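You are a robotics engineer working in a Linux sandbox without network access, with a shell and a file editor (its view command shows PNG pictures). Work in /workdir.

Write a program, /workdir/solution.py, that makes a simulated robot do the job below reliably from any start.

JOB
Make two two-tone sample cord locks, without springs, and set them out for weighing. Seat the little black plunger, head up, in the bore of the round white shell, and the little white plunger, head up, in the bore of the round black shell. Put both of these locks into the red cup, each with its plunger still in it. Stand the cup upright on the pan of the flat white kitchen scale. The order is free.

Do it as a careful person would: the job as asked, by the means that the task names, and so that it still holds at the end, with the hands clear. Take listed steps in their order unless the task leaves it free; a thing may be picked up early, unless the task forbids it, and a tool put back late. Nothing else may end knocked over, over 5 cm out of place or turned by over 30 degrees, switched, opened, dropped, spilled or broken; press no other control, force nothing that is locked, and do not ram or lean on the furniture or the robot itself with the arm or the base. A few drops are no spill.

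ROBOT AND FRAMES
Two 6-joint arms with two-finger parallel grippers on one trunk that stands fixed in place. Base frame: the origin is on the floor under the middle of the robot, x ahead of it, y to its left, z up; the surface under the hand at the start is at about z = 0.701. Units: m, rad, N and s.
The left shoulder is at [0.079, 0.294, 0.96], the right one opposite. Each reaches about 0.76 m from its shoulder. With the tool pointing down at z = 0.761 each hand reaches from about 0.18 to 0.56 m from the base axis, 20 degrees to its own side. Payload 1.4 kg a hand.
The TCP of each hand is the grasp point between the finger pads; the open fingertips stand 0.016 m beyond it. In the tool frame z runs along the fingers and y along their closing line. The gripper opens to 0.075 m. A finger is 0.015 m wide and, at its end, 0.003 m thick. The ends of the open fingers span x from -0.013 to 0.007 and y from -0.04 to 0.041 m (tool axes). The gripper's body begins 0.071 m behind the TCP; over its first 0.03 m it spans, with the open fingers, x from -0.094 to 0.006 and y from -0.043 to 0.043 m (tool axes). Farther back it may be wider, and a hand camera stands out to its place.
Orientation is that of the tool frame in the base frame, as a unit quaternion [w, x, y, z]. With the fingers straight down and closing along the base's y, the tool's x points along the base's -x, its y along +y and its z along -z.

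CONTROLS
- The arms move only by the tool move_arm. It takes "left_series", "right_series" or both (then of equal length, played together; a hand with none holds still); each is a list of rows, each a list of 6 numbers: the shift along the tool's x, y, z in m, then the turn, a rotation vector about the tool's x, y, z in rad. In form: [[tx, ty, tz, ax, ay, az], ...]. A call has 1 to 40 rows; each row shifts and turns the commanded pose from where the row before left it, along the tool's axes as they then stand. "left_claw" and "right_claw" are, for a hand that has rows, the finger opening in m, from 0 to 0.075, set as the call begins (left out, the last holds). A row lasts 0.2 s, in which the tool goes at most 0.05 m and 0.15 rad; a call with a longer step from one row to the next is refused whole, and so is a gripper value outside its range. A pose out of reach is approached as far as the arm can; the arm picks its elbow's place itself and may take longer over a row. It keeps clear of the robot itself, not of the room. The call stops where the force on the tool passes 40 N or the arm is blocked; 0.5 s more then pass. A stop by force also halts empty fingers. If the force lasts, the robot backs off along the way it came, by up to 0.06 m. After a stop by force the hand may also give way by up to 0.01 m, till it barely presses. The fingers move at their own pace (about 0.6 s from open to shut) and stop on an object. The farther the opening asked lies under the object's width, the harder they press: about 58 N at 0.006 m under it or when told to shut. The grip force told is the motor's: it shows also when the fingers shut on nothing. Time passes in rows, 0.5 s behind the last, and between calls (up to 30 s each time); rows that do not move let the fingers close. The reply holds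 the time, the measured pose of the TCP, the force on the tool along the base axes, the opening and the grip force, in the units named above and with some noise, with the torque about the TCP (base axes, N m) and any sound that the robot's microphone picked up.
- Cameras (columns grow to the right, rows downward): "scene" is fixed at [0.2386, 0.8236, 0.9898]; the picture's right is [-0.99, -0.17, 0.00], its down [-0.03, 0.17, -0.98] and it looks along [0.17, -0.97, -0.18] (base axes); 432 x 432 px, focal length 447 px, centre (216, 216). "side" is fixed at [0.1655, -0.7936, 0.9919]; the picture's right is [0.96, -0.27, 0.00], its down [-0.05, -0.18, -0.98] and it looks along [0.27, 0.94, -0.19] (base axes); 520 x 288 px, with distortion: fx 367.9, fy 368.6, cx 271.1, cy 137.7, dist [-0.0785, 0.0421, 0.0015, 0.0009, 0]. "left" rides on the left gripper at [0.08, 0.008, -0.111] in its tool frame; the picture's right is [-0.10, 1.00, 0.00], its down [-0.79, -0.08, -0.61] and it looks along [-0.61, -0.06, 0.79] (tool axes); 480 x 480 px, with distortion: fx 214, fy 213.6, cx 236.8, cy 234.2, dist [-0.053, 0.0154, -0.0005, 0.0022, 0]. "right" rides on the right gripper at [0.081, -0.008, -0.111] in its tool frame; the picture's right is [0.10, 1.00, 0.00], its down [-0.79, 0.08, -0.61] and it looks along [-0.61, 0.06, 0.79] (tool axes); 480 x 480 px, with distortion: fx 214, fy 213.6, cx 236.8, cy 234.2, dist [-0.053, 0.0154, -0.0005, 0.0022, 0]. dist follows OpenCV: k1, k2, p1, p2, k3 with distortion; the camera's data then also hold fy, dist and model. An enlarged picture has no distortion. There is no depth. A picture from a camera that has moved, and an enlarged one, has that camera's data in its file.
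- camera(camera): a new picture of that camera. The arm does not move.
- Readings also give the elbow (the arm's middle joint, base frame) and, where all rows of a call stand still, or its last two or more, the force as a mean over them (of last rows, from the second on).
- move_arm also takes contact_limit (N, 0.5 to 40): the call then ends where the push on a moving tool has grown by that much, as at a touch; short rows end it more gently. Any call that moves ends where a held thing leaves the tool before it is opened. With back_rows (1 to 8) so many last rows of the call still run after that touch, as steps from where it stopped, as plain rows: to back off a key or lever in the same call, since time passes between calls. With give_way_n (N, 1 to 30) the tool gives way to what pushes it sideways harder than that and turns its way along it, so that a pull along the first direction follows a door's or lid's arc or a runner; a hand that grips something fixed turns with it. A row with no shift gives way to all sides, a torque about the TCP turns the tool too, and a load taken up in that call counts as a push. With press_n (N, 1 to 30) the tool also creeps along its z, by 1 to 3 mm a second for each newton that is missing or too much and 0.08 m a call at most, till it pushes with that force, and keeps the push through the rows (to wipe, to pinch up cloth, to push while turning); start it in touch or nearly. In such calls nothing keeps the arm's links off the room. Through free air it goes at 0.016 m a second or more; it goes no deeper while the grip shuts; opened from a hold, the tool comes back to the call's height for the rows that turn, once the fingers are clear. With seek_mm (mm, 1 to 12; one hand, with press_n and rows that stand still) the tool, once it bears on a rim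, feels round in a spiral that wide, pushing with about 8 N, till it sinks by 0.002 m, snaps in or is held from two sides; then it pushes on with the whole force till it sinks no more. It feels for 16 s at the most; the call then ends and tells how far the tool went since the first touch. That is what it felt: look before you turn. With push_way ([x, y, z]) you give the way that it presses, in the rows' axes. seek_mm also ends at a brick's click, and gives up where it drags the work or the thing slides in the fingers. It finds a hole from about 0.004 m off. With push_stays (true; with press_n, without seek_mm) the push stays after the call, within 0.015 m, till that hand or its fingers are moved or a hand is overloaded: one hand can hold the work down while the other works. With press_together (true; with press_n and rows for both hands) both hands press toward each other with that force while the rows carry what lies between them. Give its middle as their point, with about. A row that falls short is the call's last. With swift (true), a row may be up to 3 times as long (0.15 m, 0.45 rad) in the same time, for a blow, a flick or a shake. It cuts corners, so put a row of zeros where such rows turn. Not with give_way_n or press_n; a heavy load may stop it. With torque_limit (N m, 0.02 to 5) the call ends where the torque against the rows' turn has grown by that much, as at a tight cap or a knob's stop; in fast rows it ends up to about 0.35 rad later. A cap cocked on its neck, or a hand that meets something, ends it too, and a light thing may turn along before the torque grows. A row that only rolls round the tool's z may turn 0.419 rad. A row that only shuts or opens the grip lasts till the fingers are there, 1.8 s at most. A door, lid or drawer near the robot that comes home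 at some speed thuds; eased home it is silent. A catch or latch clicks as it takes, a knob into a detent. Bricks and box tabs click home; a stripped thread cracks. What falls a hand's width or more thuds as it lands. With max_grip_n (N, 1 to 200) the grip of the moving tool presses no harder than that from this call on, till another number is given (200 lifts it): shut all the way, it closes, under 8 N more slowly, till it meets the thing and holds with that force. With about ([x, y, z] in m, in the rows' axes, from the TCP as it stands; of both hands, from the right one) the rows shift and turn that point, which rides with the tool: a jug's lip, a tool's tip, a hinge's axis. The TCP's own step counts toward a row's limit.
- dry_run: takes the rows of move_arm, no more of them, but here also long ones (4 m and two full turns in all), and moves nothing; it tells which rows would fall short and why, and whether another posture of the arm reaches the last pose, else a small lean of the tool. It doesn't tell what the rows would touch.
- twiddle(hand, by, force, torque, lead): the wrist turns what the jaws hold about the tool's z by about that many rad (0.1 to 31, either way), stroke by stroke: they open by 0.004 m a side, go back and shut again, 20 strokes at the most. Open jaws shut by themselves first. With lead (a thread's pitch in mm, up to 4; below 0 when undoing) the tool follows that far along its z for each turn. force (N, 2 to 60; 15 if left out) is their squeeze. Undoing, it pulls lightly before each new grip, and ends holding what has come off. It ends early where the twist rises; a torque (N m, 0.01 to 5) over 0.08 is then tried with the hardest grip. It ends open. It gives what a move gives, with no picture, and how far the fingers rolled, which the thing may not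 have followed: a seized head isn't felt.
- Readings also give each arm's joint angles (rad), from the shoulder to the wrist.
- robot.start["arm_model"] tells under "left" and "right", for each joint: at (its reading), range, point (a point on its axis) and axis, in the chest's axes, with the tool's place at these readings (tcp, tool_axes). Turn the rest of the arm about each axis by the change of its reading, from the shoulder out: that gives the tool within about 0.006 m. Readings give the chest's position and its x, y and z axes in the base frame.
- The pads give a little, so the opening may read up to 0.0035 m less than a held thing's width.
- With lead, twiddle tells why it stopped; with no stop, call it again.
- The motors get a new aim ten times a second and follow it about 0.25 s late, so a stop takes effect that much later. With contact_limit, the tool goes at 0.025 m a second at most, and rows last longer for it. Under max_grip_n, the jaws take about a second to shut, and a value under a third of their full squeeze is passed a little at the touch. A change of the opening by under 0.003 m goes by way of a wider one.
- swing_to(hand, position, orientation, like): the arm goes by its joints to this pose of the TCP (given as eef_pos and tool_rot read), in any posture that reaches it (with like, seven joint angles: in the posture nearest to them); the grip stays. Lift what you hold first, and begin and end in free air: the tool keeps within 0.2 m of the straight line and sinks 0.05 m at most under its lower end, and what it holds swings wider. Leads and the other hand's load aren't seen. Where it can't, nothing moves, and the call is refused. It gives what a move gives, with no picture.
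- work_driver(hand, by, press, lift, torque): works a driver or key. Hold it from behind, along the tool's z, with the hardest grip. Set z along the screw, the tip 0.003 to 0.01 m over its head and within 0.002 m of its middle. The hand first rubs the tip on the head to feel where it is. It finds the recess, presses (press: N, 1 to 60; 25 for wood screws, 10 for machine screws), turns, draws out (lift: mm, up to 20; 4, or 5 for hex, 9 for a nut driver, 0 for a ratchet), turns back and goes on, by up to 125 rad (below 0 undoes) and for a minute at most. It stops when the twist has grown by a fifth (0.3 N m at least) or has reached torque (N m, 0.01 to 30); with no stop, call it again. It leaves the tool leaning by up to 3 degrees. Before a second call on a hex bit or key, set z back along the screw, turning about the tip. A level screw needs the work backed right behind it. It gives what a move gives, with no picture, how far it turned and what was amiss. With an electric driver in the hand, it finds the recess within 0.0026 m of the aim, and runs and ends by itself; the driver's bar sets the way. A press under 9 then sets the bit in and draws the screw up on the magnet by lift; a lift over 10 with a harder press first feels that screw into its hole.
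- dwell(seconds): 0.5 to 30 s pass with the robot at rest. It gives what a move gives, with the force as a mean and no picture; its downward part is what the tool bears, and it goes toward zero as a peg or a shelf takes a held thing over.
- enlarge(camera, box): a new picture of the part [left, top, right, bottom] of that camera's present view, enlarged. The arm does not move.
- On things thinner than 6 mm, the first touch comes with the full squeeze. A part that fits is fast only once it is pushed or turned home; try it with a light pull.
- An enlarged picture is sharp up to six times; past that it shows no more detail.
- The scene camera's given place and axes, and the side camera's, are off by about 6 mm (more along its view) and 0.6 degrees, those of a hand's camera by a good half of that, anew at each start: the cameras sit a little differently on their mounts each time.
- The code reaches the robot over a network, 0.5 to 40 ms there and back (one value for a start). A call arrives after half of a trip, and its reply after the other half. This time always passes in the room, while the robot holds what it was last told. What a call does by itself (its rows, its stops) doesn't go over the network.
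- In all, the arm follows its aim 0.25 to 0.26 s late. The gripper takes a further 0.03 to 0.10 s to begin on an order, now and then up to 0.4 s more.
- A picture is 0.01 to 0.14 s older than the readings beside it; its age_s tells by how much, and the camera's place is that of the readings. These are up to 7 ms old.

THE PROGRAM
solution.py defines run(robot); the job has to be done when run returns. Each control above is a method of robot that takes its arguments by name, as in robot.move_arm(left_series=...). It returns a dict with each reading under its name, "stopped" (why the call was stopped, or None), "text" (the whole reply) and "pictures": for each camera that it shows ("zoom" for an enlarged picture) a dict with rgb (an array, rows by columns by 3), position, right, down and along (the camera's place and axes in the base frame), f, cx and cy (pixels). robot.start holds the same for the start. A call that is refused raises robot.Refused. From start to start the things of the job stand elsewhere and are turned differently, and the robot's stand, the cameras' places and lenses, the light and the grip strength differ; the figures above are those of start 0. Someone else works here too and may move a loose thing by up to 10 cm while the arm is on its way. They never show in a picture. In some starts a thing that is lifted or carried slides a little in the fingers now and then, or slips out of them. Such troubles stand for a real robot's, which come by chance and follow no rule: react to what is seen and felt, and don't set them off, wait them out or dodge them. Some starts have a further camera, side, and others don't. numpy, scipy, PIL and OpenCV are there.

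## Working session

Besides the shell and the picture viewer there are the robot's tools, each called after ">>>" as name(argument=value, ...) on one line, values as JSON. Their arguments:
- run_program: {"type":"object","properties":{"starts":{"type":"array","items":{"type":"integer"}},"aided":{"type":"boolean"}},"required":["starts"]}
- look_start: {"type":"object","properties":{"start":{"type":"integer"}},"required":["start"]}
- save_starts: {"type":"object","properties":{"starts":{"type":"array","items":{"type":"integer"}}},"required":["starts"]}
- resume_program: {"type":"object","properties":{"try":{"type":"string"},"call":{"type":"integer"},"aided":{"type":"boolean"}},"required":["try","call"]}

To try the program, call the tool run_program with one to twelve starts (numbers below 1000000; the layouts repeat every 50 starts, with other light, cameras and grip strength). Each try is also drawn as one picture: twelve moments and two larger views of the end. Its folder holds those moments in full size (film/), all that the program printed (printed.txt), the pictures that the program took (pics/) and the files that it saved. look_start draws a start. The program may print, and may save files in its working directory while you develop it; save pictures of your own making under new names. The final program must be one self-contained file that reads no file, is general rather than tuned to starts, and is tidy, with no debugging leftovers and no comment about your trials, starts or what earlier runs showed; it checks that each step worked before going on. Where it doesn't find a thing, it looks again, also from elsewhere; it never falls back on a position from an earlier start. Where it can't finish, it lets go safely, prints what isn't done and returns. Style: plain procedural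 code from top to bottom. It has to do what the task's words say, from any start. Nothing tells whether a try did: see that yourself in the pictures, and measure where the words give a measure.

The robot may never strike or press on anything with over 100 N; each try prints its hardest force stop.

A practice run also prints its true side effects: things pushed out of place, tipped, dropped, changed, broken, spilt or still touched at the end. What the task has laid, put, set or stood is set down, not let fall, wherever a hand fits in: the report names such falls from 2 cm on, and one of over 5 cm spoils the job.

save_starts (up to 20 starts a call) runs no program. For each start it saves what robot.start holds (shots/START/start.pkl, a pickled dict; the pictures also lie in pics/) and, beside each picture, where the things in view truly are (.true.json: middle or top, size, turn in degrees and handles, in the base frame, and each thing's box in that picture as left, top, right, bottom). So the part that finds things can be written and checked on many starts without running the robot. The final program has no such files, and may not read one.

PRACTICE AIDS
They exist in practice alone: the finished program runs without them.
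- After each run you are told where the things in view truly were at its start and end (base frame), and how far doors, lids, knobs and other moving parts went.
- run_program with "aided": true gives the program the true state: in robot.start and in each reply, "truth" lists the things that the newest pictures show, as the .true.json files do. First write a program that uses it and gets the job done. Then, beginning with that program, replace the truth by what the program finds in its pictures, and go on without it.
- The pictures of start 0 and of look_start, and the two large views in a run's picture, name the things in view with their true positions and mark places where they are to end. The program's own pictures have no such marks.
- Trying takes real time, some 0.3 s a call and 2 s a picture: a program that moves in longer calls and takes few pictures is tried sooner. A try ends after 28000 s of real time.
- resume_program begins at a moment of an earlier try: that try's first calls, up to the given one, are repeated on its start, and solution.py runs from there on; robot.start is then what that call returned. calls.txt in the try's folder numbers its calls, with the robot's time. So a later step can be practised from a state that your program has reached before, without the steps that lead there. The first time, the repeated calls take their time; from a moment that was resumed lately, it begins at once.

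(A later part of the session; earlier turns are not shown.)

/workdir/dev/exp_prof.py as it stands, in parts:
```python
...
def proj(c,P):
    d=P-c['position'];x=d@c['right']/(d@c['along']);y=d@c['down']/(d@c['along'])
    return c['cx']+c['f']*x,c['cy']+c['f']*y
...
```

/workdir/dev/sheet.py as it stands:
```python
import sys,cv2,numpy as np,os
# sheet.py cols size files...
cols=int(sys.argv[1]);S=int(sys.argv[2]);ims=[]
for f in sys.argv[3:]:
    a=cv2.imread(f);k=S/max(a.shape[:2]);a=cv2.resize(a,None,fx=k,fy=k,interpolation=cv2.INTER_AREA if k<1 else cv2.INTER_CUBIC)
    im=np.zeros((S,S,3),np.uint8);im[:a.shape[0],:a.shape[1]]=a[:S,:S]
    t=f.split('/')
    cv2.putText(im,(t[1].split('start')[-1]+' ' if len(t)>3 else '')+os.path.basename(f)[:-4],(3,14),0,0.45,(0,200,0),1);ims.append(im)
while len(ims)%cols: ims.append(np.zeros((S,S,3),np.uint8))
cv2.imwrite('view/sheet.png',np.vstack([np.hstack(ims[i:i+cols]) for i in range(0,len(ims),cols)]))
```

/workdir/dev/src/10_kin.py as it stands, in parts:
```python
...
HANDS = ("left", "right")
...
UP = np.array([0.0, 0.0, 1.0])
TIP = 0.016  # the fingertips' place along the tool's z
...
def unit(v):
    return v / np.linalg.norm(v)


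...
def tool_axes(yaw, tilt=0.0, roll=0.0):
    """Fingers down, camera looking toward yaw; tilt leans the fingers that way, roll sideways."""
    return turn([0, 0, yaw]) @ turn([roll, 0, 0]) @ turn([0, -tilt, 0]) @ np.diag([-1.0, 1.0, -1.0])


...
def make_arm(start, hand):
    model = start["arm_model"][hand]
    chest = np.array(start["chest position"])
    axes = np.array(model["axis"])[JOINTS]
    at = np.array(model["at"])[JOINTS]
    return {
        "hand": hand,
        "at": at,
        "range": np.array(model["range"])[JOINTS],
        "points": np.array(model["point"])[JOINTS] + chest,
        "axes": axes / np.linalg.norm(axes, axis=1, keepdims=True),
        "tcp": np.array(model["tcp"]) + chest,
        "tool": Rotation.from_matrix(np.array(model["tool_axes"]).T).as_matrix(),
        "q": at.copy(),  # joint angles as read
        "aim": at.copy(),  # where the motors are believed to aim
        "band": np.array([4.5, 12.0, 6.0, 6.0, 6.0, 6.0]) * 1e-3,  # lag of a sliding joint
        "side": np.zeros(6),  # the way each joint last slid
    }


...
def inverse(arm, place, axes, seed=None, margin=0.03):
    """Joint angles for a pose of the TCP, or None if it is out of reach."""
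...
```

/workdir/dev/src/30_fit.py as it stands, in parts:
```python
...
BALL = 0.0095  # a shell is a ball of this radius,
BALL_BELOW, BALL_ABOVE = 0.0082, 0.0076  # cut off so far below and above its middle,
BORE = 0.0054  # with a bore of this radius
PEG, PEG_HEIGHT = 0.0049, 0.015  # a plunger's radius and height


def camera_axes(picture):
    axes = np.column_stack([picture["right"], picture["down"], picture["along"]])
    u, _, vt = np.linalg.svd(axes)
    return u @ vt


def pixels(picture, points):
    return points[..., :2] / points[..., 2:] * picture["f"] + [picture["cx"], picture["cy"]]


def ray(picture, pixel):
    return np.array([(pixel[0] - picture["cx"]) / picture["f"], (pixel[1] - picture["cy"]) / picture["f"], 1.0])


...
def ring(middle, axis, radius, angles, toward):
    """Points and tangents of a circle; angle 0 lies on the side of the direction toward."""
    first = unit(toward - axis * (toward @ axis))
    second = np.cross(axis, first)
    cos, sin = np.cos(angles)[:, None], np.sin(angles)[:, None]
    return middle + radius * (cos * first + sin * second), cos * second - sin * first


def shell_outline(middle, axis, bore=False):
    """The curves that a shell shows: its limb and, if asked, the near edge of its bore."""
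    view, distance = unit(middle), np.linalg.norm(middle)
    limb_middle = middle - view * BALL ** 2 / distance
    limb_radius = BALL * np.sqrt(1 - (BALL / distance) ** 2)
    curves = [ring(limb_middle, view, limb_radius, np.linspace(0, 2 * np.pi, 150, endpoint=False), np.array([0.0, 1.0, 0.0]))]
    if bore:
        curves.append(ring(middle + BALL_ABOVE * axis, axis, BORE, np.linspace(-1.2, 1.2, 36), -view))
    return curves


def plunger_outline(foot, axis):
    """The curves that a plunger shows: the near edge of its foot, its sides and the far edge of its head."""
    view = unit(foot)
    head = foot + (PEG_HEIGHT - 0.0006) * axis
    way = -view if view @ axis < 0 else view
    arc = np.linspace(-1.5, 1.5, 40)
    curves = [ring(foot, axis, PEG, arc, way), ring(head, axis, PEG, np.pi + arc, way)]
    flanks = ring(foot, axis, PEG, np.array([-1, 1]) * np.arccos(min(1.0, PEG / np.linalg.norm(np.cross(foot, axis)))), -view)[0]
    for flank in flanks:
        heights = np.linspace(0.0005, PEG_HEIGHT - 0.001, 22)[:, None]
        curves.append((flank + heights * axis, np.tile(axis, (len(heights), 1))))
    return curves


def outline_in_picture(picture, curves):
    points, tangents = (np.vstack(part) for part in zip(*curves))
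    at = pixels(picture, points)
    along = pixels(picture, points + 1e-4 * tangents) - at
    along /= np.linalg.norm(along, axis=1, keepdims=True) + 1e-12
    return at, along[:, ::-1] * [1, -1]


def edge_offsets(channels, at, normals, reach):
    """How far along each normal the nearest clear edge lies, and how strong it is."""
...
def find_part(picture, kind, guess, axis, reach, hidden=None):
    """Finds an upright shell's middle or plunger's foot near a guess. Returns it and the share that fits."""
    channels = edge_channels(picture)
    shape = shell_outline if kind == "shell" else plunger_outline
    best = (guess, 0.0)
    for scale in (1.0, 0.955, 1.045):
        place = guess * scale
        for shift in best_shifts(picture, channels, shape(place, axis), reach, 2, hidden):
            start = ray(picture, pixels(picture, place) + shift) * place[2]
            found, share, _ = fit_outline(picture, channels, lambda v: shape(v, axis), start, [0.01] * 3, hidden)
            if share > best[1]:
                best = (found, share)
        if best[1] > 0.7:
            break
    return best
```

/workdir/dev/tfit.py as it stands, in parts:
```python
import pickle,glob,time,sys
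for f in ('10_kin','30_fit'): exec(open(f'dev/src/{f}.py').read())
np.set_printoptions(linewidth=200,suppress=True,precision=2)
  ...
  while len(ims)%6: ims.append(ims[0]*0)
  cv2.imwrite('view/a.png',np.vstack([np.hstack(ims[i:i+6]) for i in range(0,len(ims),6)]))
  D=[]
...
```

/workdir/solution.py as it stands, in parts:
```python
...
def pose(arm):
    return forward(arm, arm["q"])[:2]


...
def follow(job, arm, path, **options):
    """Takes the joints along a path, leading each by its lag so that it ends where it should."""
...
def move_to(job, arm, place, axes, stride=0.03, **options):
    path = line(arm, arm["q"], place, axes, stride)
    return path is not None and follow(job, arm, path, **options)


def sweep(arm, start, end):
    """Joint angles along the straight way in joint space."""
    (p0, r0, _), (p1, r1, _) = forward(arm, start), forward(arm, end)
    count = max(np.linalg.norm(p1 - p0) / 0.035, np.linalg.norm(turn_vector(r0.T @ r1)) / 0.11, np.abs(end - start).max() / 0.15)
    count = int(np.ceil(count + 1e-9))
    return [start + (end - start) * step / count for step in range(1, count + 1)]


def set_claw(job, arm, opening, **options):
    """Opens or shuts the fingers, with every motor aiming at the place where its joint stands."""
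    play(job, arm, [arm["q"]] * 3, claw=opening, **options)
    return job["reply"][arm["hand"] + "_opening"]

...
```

View /workdir/view/sheet.png

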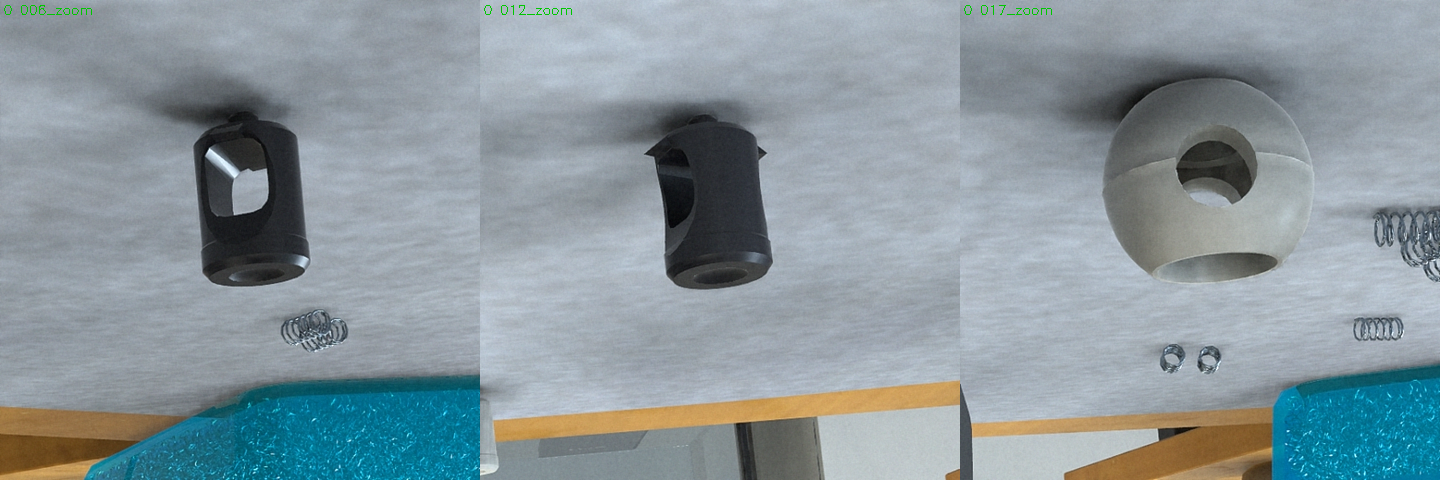

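```bash
cd /workdir && cat > dev/prof.py <<'E'
import pickle
for f in ('10_kin','30_fit'): exec(open(f'dev/src/{f}.py').read())
np.set_printoptions(linewidth=200,suppress=True,precision=2)
L=pickle.load(open('runs/011_start0/log.pkl','rb'))
ims=[]
for e in L:
    z=e['zoom'];C=camera_axes(z);g=C.T@(e['P']-z['position']);print(g*1000,C.T@UP,z['f'],z['cx'],z['cy'])
    a=z['rgb'][60:310,130:380,::-1].astype(float)
    a=(255*(a/255)**0.6).astype(np.uint8)
    a=cv2.resize(a,None,fx=3,fy=3,interpolation=cv2.INTER_CUBIC)
    for k in range(0,250,25):
        cv2.putText(a,str(k+60),(0,3*k+4),0,0.4,(0,0,255),1);cv2.putText(a,str(k+130),(3*k-8,10),0,0.4,(0,0,255),1)
        for j in range(0,250,25): cv2.circle(a,(3*k+1,3*j+1),1,(0,0,255),-1)
    ims.append(a)
cv2.imwrite('view/a.png',np.hstack(ims[:2]))
E
python3 dev/prof.py
```

```text
[ -2.86 -24.75 113.63] [ 0.07  1.   -0.06] 1266.6 275.3 522.5
[ -1.8  -28.35 116.04] [ 0.08  1.   -0.06] 1264.0 263.5 557.7
[ -6.48 -22.26 114.21] [ 0.07  0.99 -0.07] 1266.6 317.4 492.7
```

View /workdir/view/a.png

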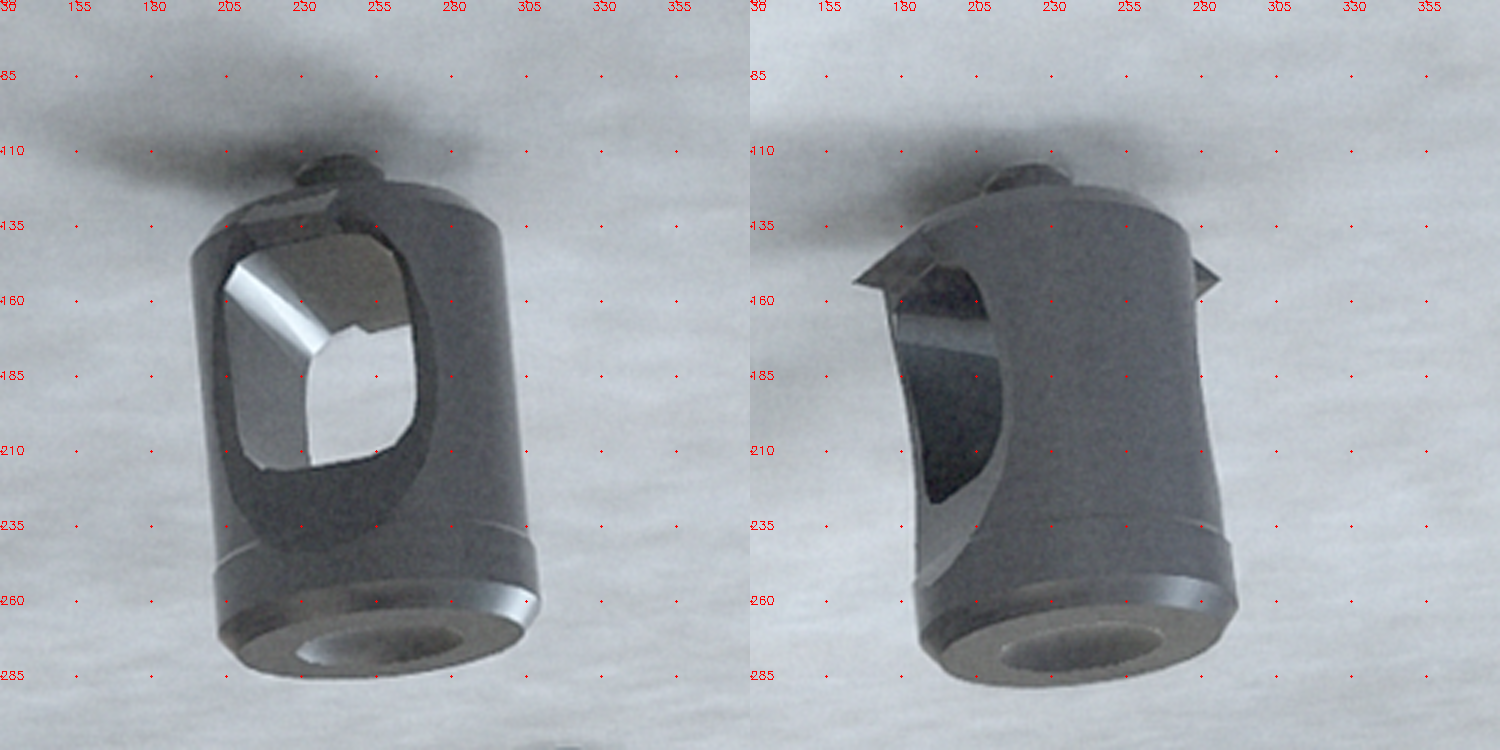

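```bash
cd /workdir && ls runs/00[4-9]*/pics/*zoom.png | tr '\n' ' ' | head -c 1500; echo; cat dev/exp_data.py; cat runs/010_start1/calls.txt | head -30
```

```text
runs/005_start0/pics/006_zoom.png runs/005_start0/pics/011_zoom.png runs/005_start0/pics/017_zoom.png runs/005_start0/pics/057_zoom.png runs/005_start0/pics/058_zoom.png runs/006_start0/pics/006_zoom.png runs/006_start0/pics/008_zoom.png runs/006_start0/pics/010_zoom.png runs/006_start0/pics/013_zoom.png runs/006_start0/pics/015_zoom.png runs/006_start0/pics/017_zoom.png runs/006_start0/pics/019_zoom.png runs/006_start0/pics/021_zoom.png runs/006_start0/pics/023_zoom.png runs/006_start0/pics/026_zoom.png runs/006_start0/pics/028_zoom.png runs/006_start0/pics/030_zoom.png runs/006_start0/pics/032_zoom.png runs/006_start0/pics/034_zoom.png runs/006_start0/pics/036_zoom.png runs/006_start0/pics/039_zoom.png runs/006_start0/pics/041_zoom.png runs/006_start0/pics/043_zoom.png runs/006_start0/pics/045_zoom.png runs/006_start0/pics/047_zoom.png runs/006_start0/pics/049_zoom.png runs/006_start0/pics/052_zoom.png runs/006_start0/pics/054_zoom.png runs/006_start0/pics/056_zoom.png runs/006_start0/pics/058_zoom.png runs/006_start0/pics/060_zoom.png runs/006_start0/pics/062_zoom.png runs/006_start0/pics/065_zoom.png runs/006_start0/pics/067_zoom.png runs/006_start0/pics/069_zoom.png runs/006_start0/pics/071_zoom.png runs/006_start0/pics/073_zoom.png runs/006_start0/pics/075_zoom.png runs/006_start0/pics/078_zoom.png runs/006_start0/pics/080_zoom.png runs/006_start0/pics/082_zoom.png runs/006_start0/pics/084_zoom.png runs/006_start0/pics/086_zoom.png runs/006_start0/pics/088_zoom.png runs

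import pickle
np.set_printoptions(linewidth=200,suppress=True,precision=1)
def proj(c,P):
    d=P-c['position'];x=d@c['right']/(d@c['along']);y=d@c['down']/(d@c['along'])
    return c['cx']+c['f']*x,c['cy']+c['f']*y
def park(job,arm):
    sg=1 if arm['hand']=='left' else -1
    p,R=pose(arm)
    if p[2]<0.85: move_to(job,arm,np.r_[p[:2],0.87],R)
    follow(job,arm,sweep(arm,arm['q'],inverse(arm,np.array([0.3,0.4*sg,0.97]),tool_axes(0.3*sg))))
def run(robot):
    job={'robot':robot};arms={h:make_arm(robot.start,h) for h in HANDS};out=[]
    things=[t for t in robot.start['truth'] if t['name'] in('cord lock plunger','cord lock shell')]
    for h in HANDS: park(job,arms[h])
    for h in HANDS:
        arm=arms[h];sg=1 if h=='left' else -1;first=True
        for t in things:
            P=np.array(t['centre'])
            if (P[1]>0)!=(h=='left'): continue
            away=P-arm['points'][0];b=np.arctan2(away[1],away[0]);r=np.hypot(*away[:2])
            R=tool_axes(b-sg*0.9,0) if r<0.49 else tool_axes(b,0.6)
            T=P+UP*0.025-TIP*R[:,2]
            q=inverse(arm,T+UP*0.08,R)
            if q is None: print('noik');continue
            ok=follow(job,arm,sweep(arm,arm['q'],q),claw=0.04)
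            ok=ok and move_to(job,arm,T,R)
            if not ok: print([l for l in job['reply']['text'].split('\n') if 'reach' in l],job['reply']['stopped']);continue
            print(h,P,'err',(pose(arm)[0]-T)*1000)
            c=robot.camera(camera=h)['pictures'][h]
            u,v=proj(c,P)
            z=robot.enlarge(camera=h,box=[int(u-40),int(v-35),int(u+40),int(v+45)])['pictures']['zoom']
            out.append(dict(h=h,t=t,q=arm['q'],full=c,zoom=z))
            if first:
                first=False;q0=arm['q'];E=[]
                for s in (-1,1,-1,1,-1,1):
                    aim=q0+np.array([s,s-1.3,s,s,s,s])*0.022
                    prev=arm['aim'];q1=arm['q']
                    play(job,arm,[aim])
                    if s*1 and len(E)>=0: E.append((np.abs(aim-prev)-np.abs(arm['q']-q1))/2+arm['band']*0)
                print('band',1000*np.mean(E[1:],axis=0),'sd',1000*np.std(E[1:],axis=0))
            move_to(job,arm,T+UP*0.08,R)
        park(job,arm)
    pickle.dump(out,open('log.pkl','wb'))
1 1.8 s move_arm
2 4.1 s move_arm
3 8.2 s move_arm
4 9.3 s move_arm
5 9.3 s camera
6 9.4 s enlarge
7 10.1 s move_arm
8 11.0 s move_arm
9 11.9 s move_arm
10 12.8 s move_arm
11 13.5 s move_arm
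12 14.2 s move_arm
13 15.4 s move_arm
14 16.3 s move_arm
15 17.4 s move_arm
16 17.4 s camera
17 17.4 s enlarge
18 18.6 s move_arm
19 19.5 s move_arm
20 23.8 s move_arm
21 27.9 s move_arm
22 29.1 s move_arm
23 29.1 s camera
24 29.1 s enlarge
25 29.8 s move_arm
26 30.5 s move_arm
27 31.2 s move_arm
28 31.9 s move_arm
29 32.9 s move_arm
30 33.6 s move_arm
```

```bash
cd /workdir && python3 dev/sheet.py 4 400 runs/010_start1/pics/005_left.png runs/010_start1/pics/006_zoom.png runs/010_start1/pics/016_left.png runs/010_start1/pics/017_zoom.png runs/010_start1/pics/023_*t.png runs/010_start1/pics/024_zoom.png $(ls runs/010_start3/pics/*zoom.png | head -2) $(ls runs/009_start0/pics/*zoom.png | head -4)
```

```text
[ WARN:0@0.010] global loadsave.cpp:275 findDecoder imread_('runs/010_start1/pics/005_left.png'): can't open/read file: check file path/integrity
Traceback (most recent call last):
  File "/workdir/dev/sheet.py", line 5, in <module>
    a=cv2.imread(f);k=S/max(a.shape[:2]);a=cv2.resize(a,None,fx=k,fy=k,interpolation=cv2.INTER_AREA if k<1 else cv2.INTER_CUBIC)
                            ^^^^^^^
AttributeError: 'NoneType' object has no attribute 'shape'
```

View /workdir/view/sheet.png

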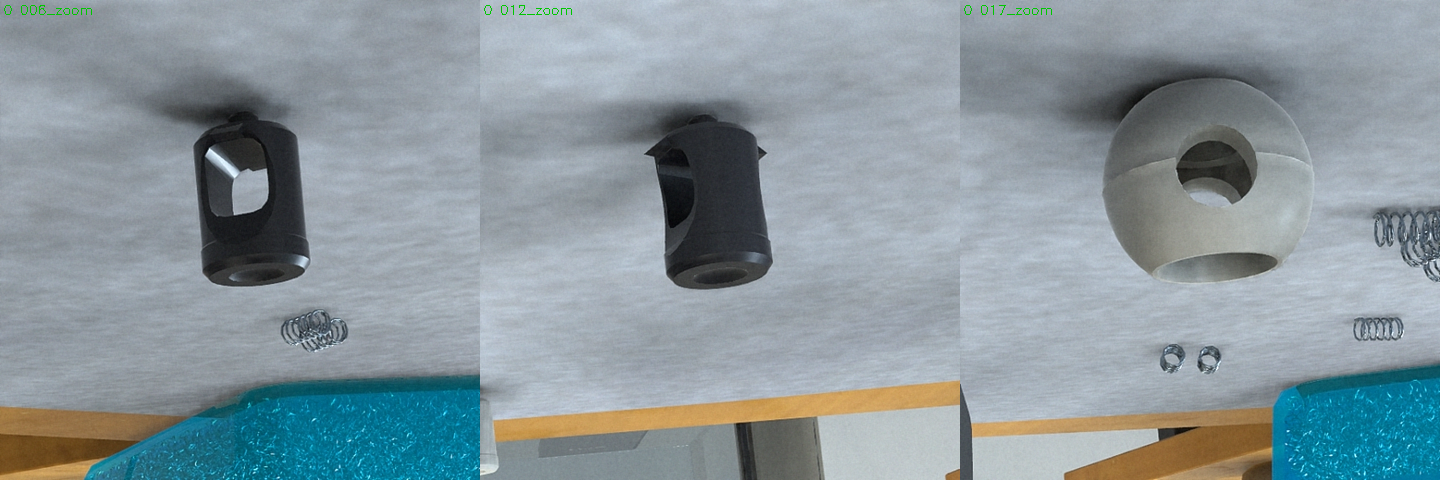

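```bash
cd /workdir && ls runs/010_start1/pics/*.png runs/009_start0/pics/*.png runs/008_start0/pics/*.png| tr '\n' ' '; python3 dev/sheet.py 4 400 $(ls runs/010_start1/pics/*.png | tail -8) $(ls runs/009_start0/pics/*zoom.png | head -4)
```

```text
runs/008_start0/pics/000_left.png runs/008_start0/pics/000_right.png runs/008_start0/pics/000_scene.png runs/008_start0/pics/000_side.png runs/009_start0/pics/000_left.png runs/009_start0/pics/000_right.png runs/009_start0/pics/000_scene.png runs/009_start0/pics/000_side.png runs/009_start0/pics/004_zoom.png runs/009_start0/pics/005_zoom.png runs/009_start0/pics/007_zoom.png runs/009_start0/pics/008_zoom.png runs/009_start0/pics/012_zoom.png runs/009_start0/pics/014_zoom.png runs/009_start0/pics/016_zoom.png runs/009_start0/pics/019_zoom.png runs/010_start1/pics/000_left.png runs/010_start1/pics/000_right.png runs/010_start1/pics/000_scene.png runs/010_start1/pics/000_side.png runs/010_start1/pics/006_left.png runs/010_start1/pics/007_zoom.png runs/010_start1/pics/018_left.png runs/010_start1/pics/019_zoom.png runs/010_start1/pics/028_right.png runs/010_start1/pics/029_zoom.png runs/010_start1/pics/040_right.png runs/010_start1/pics/041_zoom.png 
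```

View /workdir/view/sheet.png

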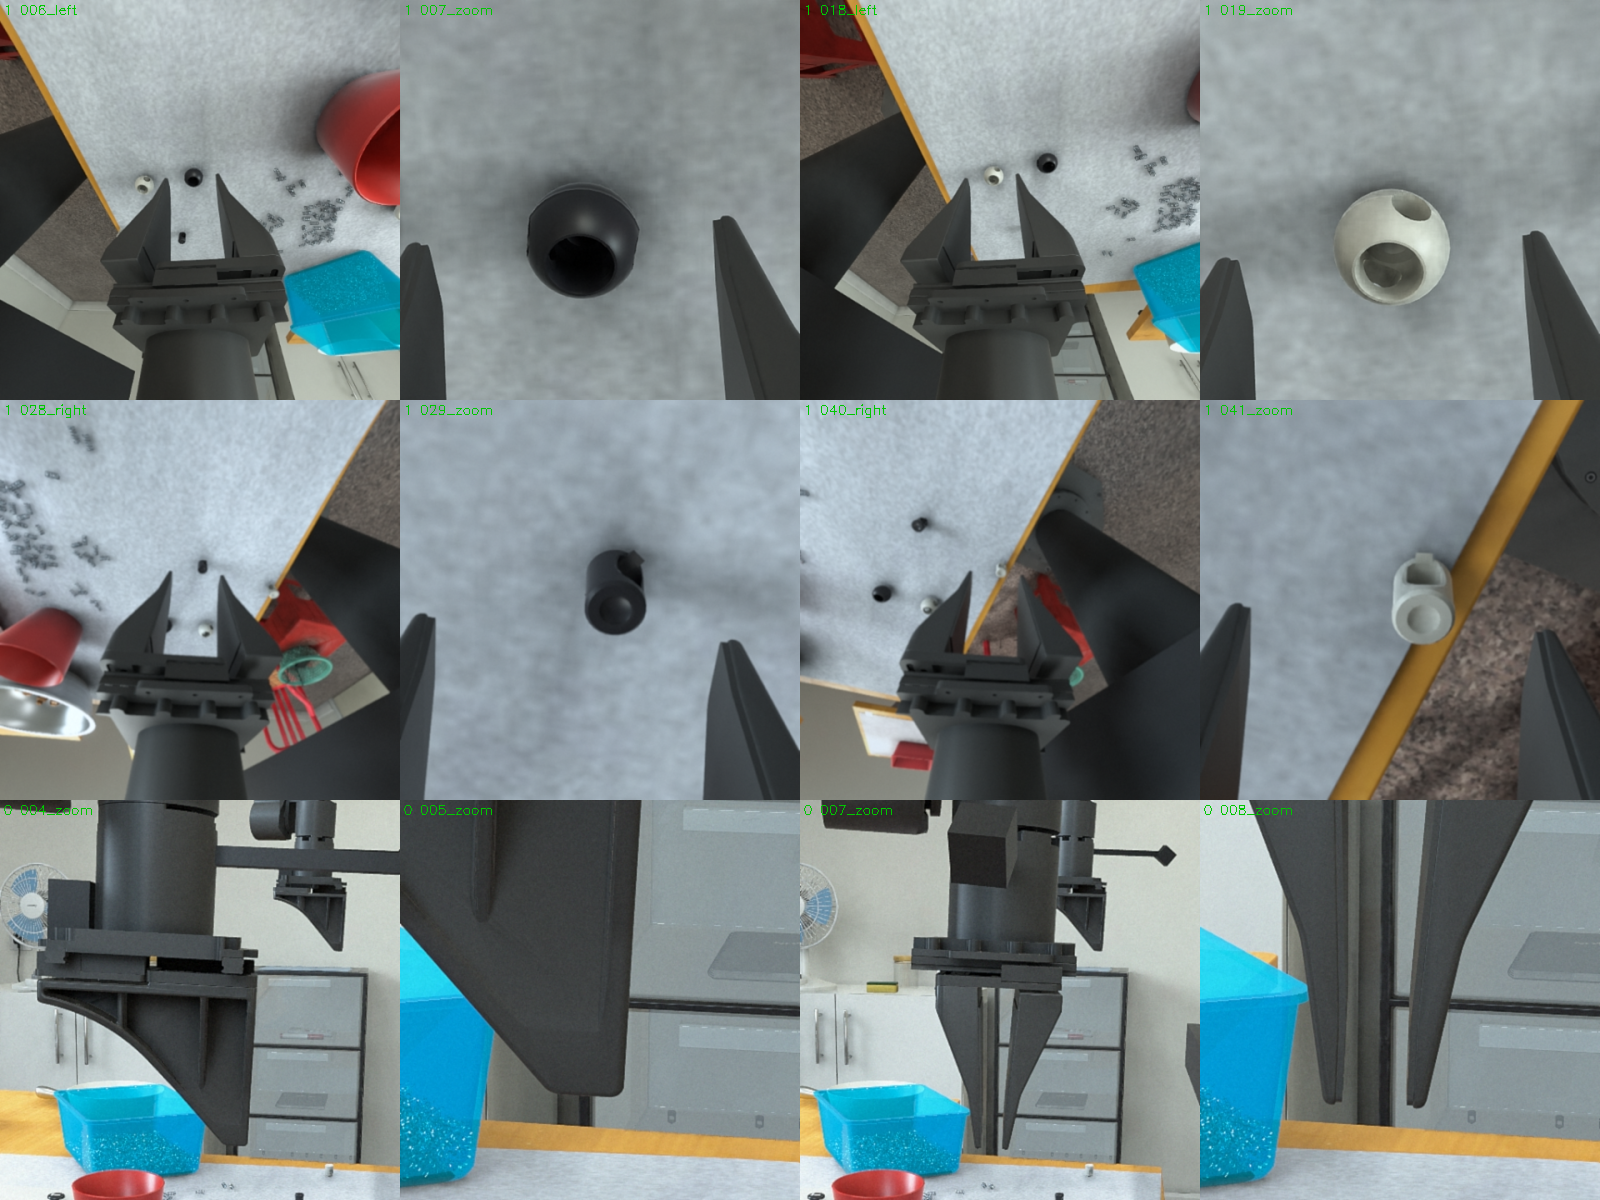

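```bash
cd /workdir && python3 - <<'E'
import pickle,numpy as np
np.set_printoptions(linewidth=200,suppress=True,precision=5)
d=pickle.load(open('shots/3/start.pkl','rb'))
print({k:(v if k!='rgb' else v.shape) for k,v in d['pictures']['left'].items()})
print(d['left_opening'],d['left_eef_pos'])
m=d['arm_model']['left']
for k in m: print(k,np.array(m[k]).tolist())
print(d['text'][:100])
E
cat runs/009_start0/printed.txt | head -30
```

```text
{'position': array([0.2331, 0.3135, 1.1099]), 'right': array([0.1061, 0.9943, 0.0074]), 'down': array([ 0.7859, -0.0883,  0.612 ]), 'along': array([ 0.6092, -0.0592, -0.7909]), 'f': 214.0, 'cx': 236.8, 'cy': 234.2, 'fy': 213.6, 'dist': array([-0.053 ,  0.0154, -0.0005,  0.0022,  0.    ]), 'model': 'radial', 'age_s': 0.101, 'rgb': (480, 480, 3)}
0.075 [0.3116, 0.3054, 1.0004]
at [-0.01239, 0.09058, 0.0, 1.64969, 1.40063, 1.5783, -0.02269]
range [[-2.58309, 3.01942], [-1.53589, 2.05949], [0.0, 0.0], [0.03491, 3.05433], [-1.53589, 1.53589], [0.03491, 3.10669], [-2.05949, 2.05949]]
point [[0.06, 0.3, -0.0409], [0.08, 0.3002, 0.0], [0.08, 0.3002, 0.0], [0.1039, 0.3005, 0.2629], [0.3555, 0.3036, 0.2807], [0.395, 0.3041, 0.2068], [0.3555, 0.3039, 0.1714]]
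axis [[0.0, 0.0, -1.0], [-0.0124, 0.9999, 0.0], [0.0, 0.0, 0.0], [-0.0124, 0.9999, 0.0], [-0.0124, 0.9999, 0.0], [0.9999, 0.0124, 0.0007], [-0.0006, -0.0076, 1.0]]
slides [False, False, False, False, False, False, False]
tcp [0.3116, 0.3054, 0.0404]
tool_axes [[-0.9999, 0.0103, -0.0005], [0.0103, 0.9999, 0.0076], [0.0006, 0.0076, -1.0]]
clock: 0.0
left_eef_pos: [0.3116, 0.3054, 1.0004]
left_tool_rot: [0.0, 0.005, 1.0, 0.003]
left_conta
0.0
0.01
0.02
0.04
1 0.01 [-7.1  6.3 -5.4 -1.6 -3.3  0.8]
1 0.01 [-7.4  6.5 -5.1  1.5 -2.1  2.8]
1 0.01 [-7.2  6.4 -4.9 -1.2 -2.2  1.8]
1 0.01 [-7.2  6.5 -5.2  3.5 -2.2  2.8]
1 0.01 [-7.   6.6 -4.8  1.6 -2.3  4.8]
1 0.01 [-6.9  6.6 -4.7  0.9 -2.4  3.9]
1 0.01 [-5.4  6.5 -4.9  0.7 -2.1  6.8]
1 0.01 [-3.6  6.6 -4.9  1.6 -2.   4.7]
1 0.01 [-3.5  6.7 -4.9  1.6 -2.1  3.7]
1 0.01 [-3.5  6.4 -5.   0.7 -2.   5.7]
1 0.01 [-3.7  4.9 -3.   0.2 -1.9  4.7]
1 0.01 [-3.5  4.4 -1.5 -1.8 -2.1  4.7]
1 0.01 [-3.3  4.4 -1.6  1.1 -2.1  3.7]
1 0.01 [-3.5  4.4 -1.5  4.2 -2.   5.7]
5 0.01 [-3.5  6.2 -3.4  1.5 -2.  -3.3]
5 0.01 [-3.3  4.7 -3.2 -0.7 -2.2 -7.2]
5 0.01 [-3.6  4.6 -3.  -4.5 -2.  -9.3]
5 0.01 [-3.7  4.6 -3.  -7.4 -2.  -8.3]
5 0.01 [-3.2  4.8 -2.8 -7.5 -2.3 -9.2]
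5 0.01 [ -3.3   4.7  -3.2  -3.7  -2.1 -11.2]
5 0.01 [ -3.5   4.7  -3.3  -6.8  -2.1 -10.3]
5 0.01 [ -3.4   4.6  -3.3  -4.7  -2.1 -13.3]
5 0.01 [ -3.4   4.5  -3.2  -9.5  -2.1 -16.2]
5 0.01 [ -3.5   4.4  -3.   -6.2  -2.  -14.2]
5 0.01 [ -3.4   4.4  -3.1  -9.4  -2.1 -15.2]
5 0.01 [ -3.5   6.2  -5.7  -7.7  -2.  -13.3]
```

```bash
cd /workdir && python3 - <<'E'
import re
s=open('dev/src/10_kin.py').read()
s=s.replace("np.array([4.5, 12.0, 6.0, 6.0, 6.0, 6.0]) * 1e-3","np.array([3.8, 13.5, 5.0, 4.5, 5.0, 4.5]) * 1e-3")
open('dev/src/10_kin.py','w').write(s)
s=open('dev/src/30_fit.py').read()
s=s.replace("""PEG, PEG_HEIGHT = 0.0049, 0.015  # a plunger's radius and height
""","""PEG, PEG_HEIGHT = 0.00485, 0.0152  # a plunger's radius and height,
HEAD, SKIRT_AT, HEAD_AT = 0.005, 0.00245, 0.0143  # its head's radius, and the heights of its two widest edges
""")
a=s.index("def shell_outline");b=s.index("def outline_in_picture")
s=s[:a]+'''def shell_outline(middle, axis, bore=False):
    """The curves that a shell shows: its limb and, if asked, the edge of its bore."""
    view, distance = unit(middle), np.linalg.norm(middle)
    limb_middle = middle - view * BALL ** 2 / distance
    limb_radius = BALL * np.sqrt(1 - (BALL / distance) ** 2)
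    circle = np.linspace(0, 2 * np.pi, 150, endpoint=False)
    curves = [ring(limb_middle, view, limb_radius, circle, np.array([0.0, 1.0, 0.0]))]
    if bore:
        curves.append(ring(middle + BALL_ABOVE * axis, axis, BORE, circle[::2], -view))
    return curves


def plunger_outline(foot, axis):
    """The curves that a plunger shows: the near edge of its skirt, its sides and the far edge of its head."""
    if foot @ axis > 0:
        skirt_way = foot
    else:
        skirt_way = -foot
    limit = np.arccos(min(0.9, 1.3 * PEG / np.linalg.norm(np.cross(foot, axis))))
    curves = [ring(foot + SKIRT_AT * axis, axis, PEG, np.linspace(-limit, limit, 40), skirt_way),
              ring(foot + HEAD_AT * axis, axis, HEAD, np.linspace(limit, 2 * np.pi - limit, 50), skirt_way)]
    heights = np.linspace(SKIRT_AT, HEAD_AT - 0.002, 12)[:, None]
    for flank in ring(foot, axis, PEG, np.array([-limit, limit]), -foot)[0]:
        curves.append((flank + heights * axis, np.tile(axis, (len(heights), 1))))
    return curves


def leaned(axis, angles):
    """An axis turned by two small angles."""
    first = unit(np.cross(axis, [1.0, 0.0, 0.0]))
    return unit(axis + angles[0] * first + angles[1] * np.cross(axis, first))


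'''+s[b:]
s=s.replace("for scale in (1.0, 0.955, 1.045):","for scale in (1.0, 0.955, 1.045, 0.91, 1.09):")
open('dev/src/30_fit.py','w').write(s)
E
cat > dev/src/40_look.py <<'E'


# ---------------------------------------------------------------- looking with a hand's camera

FINGER = np.array([[0.006, 0.0, TIP], [0.006, 0.003, TIP], [-0.006, 0.0, TIP], [-0.006, 0.003, TIP],
                   [0.007, 0.0, -0.01], [0.007, 0.007, -0.01], [-0.027, 0.0, -0.01], [-0.027, 0.007, -0.01],
                   [0.007, 0.0, -0.044], [0.007, 0.02, -0.044], [-0.07, 0.0, -0.044], [-0.07, 0.02, -0.044]])


def mount_camera(arm, picture):
    """Notes the lens of the hand's camera and how it sits on the tool."""
    place, axes = pose(arm)
    arm["lens"] = picture
    arm["eye"] = axes.T @ (picture["position"] - place)
    arm["eye_axes"] = axes.T @ camera_axes(picture)


def camera_pose(arm):
    place, axes = pose(arm)
    return place + axes @ arm["eye"], axes @ arm["eye_axes"]


def tool_to_camera(arm, points):
    return (points - arm["eye"]) @ arm["eye_axes"]


def lens_matrix(picture):
    return np.array([[picture["f"], 0, picture["cx"]], [0, picture.get("fy", picture["f"]), picture["cy"]], [0, 0, 1]])


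def lens_pixels(picture, points):
    """Where points in the camera's frame show in a whole picture."""
    flat = np.asarray(points, float).reshape(-1, 1, 3)
    return cv2.projectPoints(flat, np.zeros(3), np.zeros(3), lens_matrix(picture), picture.get("dist"))[0][:, 0]


def close_up(job, arm, point, size=80):
    """An enlarged picture round a point in the camera's frame."""
    left, top = np.clip(np.round(lens_pixels(arm["lens"], point)[0] - size / 2), 0, 480 - size)
    box = [int(left), int(top), int(left) + size, int(top) + size]
    return job["robot"].enlarge(camera=arm["hand"], box=box)["pictures"]["zoom"]


def finger_cover(arm, picture, opening):
    """A test for pixels that lie behind the fingers."""
    mask = np.zeros(picture["rgb"].shape[:2], np.uint8)
    for side in (-1, 1):
        corners = pixels(picture, tool_to_camera(arm, (FINGER + [0, opening / 2, 0]) * [1, side, 1]))
        cv2.fillConvexPoly(mask, cv2.convexHull(np.round(corners).astype(np.int32)), 1)
    mask = cv2.dilate(mask, np.ones((9, 9), np.uint8))
    return lambda at: mask[tuple(np.clip(np.round(at).astype(int), 0, len(mask) - 1).T[::-1])] > 0


def find_fingertips(arm, picture, opening):
    """The point between the fingertips' front corners, in the camera's frame, or None."""
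    expected = tool_to_camera(arm, np.array([[0.006, side * (opening / 2 + 0.0015), TIP] for side in (-1, 1)]))
    across = unit(np.diff(pixels(picture, expected), axis=0)[0])
    down = np.array([-across[1], across[0]])
    grey = cv2.GaussianBlur(picture["rgb"].astype(np.float32).mean(axis=2), (0, 0), 0.8)
    rays = []
    for corner in pixels(picture, expected):
        rows, columns = np.mgrid[:grey.shape[0], :grey.shape[1]]
        along = (columns - corner[0]) * down[0] + (rows - corner[1]) * down[1]
        aside = (columns - corner[0]) * across[0] + (rows - corner[1]) * across[1]
        window = (np.abs(aside) < 85) & (along > -90) & (along < 130)
        dark, bright = np.percentile(grey[window], [5, 70])
        labels, count = ndimage.label(window & (grey < (dark + bright) / 2))
        if count == 0 or bright < 1.8 * dark:
            return None
        finger = labels == 1 + np.argmax(ndimage.sum(along > 110, labels, np.arange(1, count + 1)))
        end = np.sort(along[finger])[min(25, finger.sum() - 1)]
        stub = finger & (along > end + 4) & (along < end + 14)
        if abs(end) > 80 or not 180 < stub.sum() < 420:
            return None
        rays.append(ray(picture, corner + end * down + aside[stub].mean() * across))
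    y_axis = arm["eye_axes"][1]
    depths = np.linalg.lstsq(np.column_stack([-rays[0], rays[1]]), y_axis, rcond=None)[0]
    scale = np.linalg.norm(expected[1] - expected[0]) / np.linalg.norm(rays[1] - rays[0])
    middle = (rays[0] + rays[1]) / 2 * scale
    return middle - expected.mean(axis=0)


def measure_hand(job, arm):
    """Corrects the camera's place on the tool by where it sees the fingertips."""
    picture = close_up(job, arm, tool_to_camera(arm, np.array([0.003, 0.0, TIP])))
    shift = find_fingertips(arm, picture, job["reply"][arm["hand"] + "_opening"])
    if shift is None or np.linalg.norm(shift) > 0.012:
        return False
    arm["eye"] = arm["eye"] - arm["eye_axes"] @ shift
    return True
E
cat > dev/exp_tips.py <<'E'

import pickle
np.set_printoptions(linewidth=200,suppress=True,precision=2)
def park(job,arm):
    sg=1 if arm['hand']=='left' else -1
    p,R=pose(arm)
    if p[2]<0.85: move_to(job,arm,np.r_[p[:2],0.87],R)
    follow(job,arm,sweep(arm,arm['q'],inverse(arm,np.array([0.3,0.4*sg,0.97]),tool_axes(0.3*sg))))
def run(robot):
    job={'robot':robot};arms={h:make_arm(robot.start,h) for h in HANDS};out=[]
    for h in HANDS: mount_camera(arms[h],robot.start['pictures'][h])
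    things=[t for t in robot.start['truth'] if t['name'] in('cord lock plunger','cord lock shell')]
    for h in HANDS: park(job,arms[h])
    for h in HANDS:
        arm=arms[h];sg=1 if h=='left' else -1
        q=inverse(arm,np.array([0.3,0.12*sg,0.86]),tool_axes(0,0))
        follow(job,arm,sweep(arm,arm['q'],q),claw=0.03)
        for w in (0.03,0.015):
            o=set_claw(job,arm,w)
            z=close_up(job,arm,tool_to_camera(arm,np.array([0.003,0,TIP])))
            s=find_fingertips(arm,z,o)
            print(h,o,None if s is None else 1000*arm['eye_axes']@s,None if s is None else 1000*s)
            out.append(dict(kind='tips',h=h,zoom=z,o=o,arm=dict(arm)))
        set_claw(job,arm,0.03);print(measure_hand(job,arm))
        for t in things:
            P=np.array(t['centre'])
            if (P[1]>0)!=(h=='left'): continue
            away=P-arm['points'][0];b=np.arctan2(away[1],away[0]);r=np.hypot(*away[:2])
            R=tool_axes(b+(1.4 if b<0 else -1.4),-0.35)
            T=P+UP*0.03-TIP*R[:,2]
            q=inverse(arm,T+UP*0.08,R)
            if q is None: print('noik',P);continue
            ok=follow(job,arm,sweep(arm,arm['q'],q),claw=0.04)
            ok=ok and move_to(job,arm,T,R)
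            if not ok: print(P,[l for l in job['reply']['text'].split('\n') if 'reach' in l],job['reply']['stopped']);continue
            e,C=camera_pose(arm)
            z=close_up(job,arm,C.T@(P-e))
            out.append(dict(kind=t['name'].split()[-1],h=h,t=t,zoom=z,o=0.04,arm=dict(arm)))
            move_to(job,arm,T+UP*0.08,R)
        park(job,arm)
    pickle.dump(out,open('log.pkl','wb'))
E
cat > dev/mk.sh <<'E'
#!/bin/sh
# mk.sh experiment-file : builds solution.py from the sources and an experiment
cd /workdir && cat dev/src/[1-8]*.py "$1" > solution.py && python3 -c "import ast;ast.parse(open('solution.py').read())"
E
chmod +x dev/mk.sh; dev/mk.sh dev/exp_tips.py
```

```text
(no output)
```

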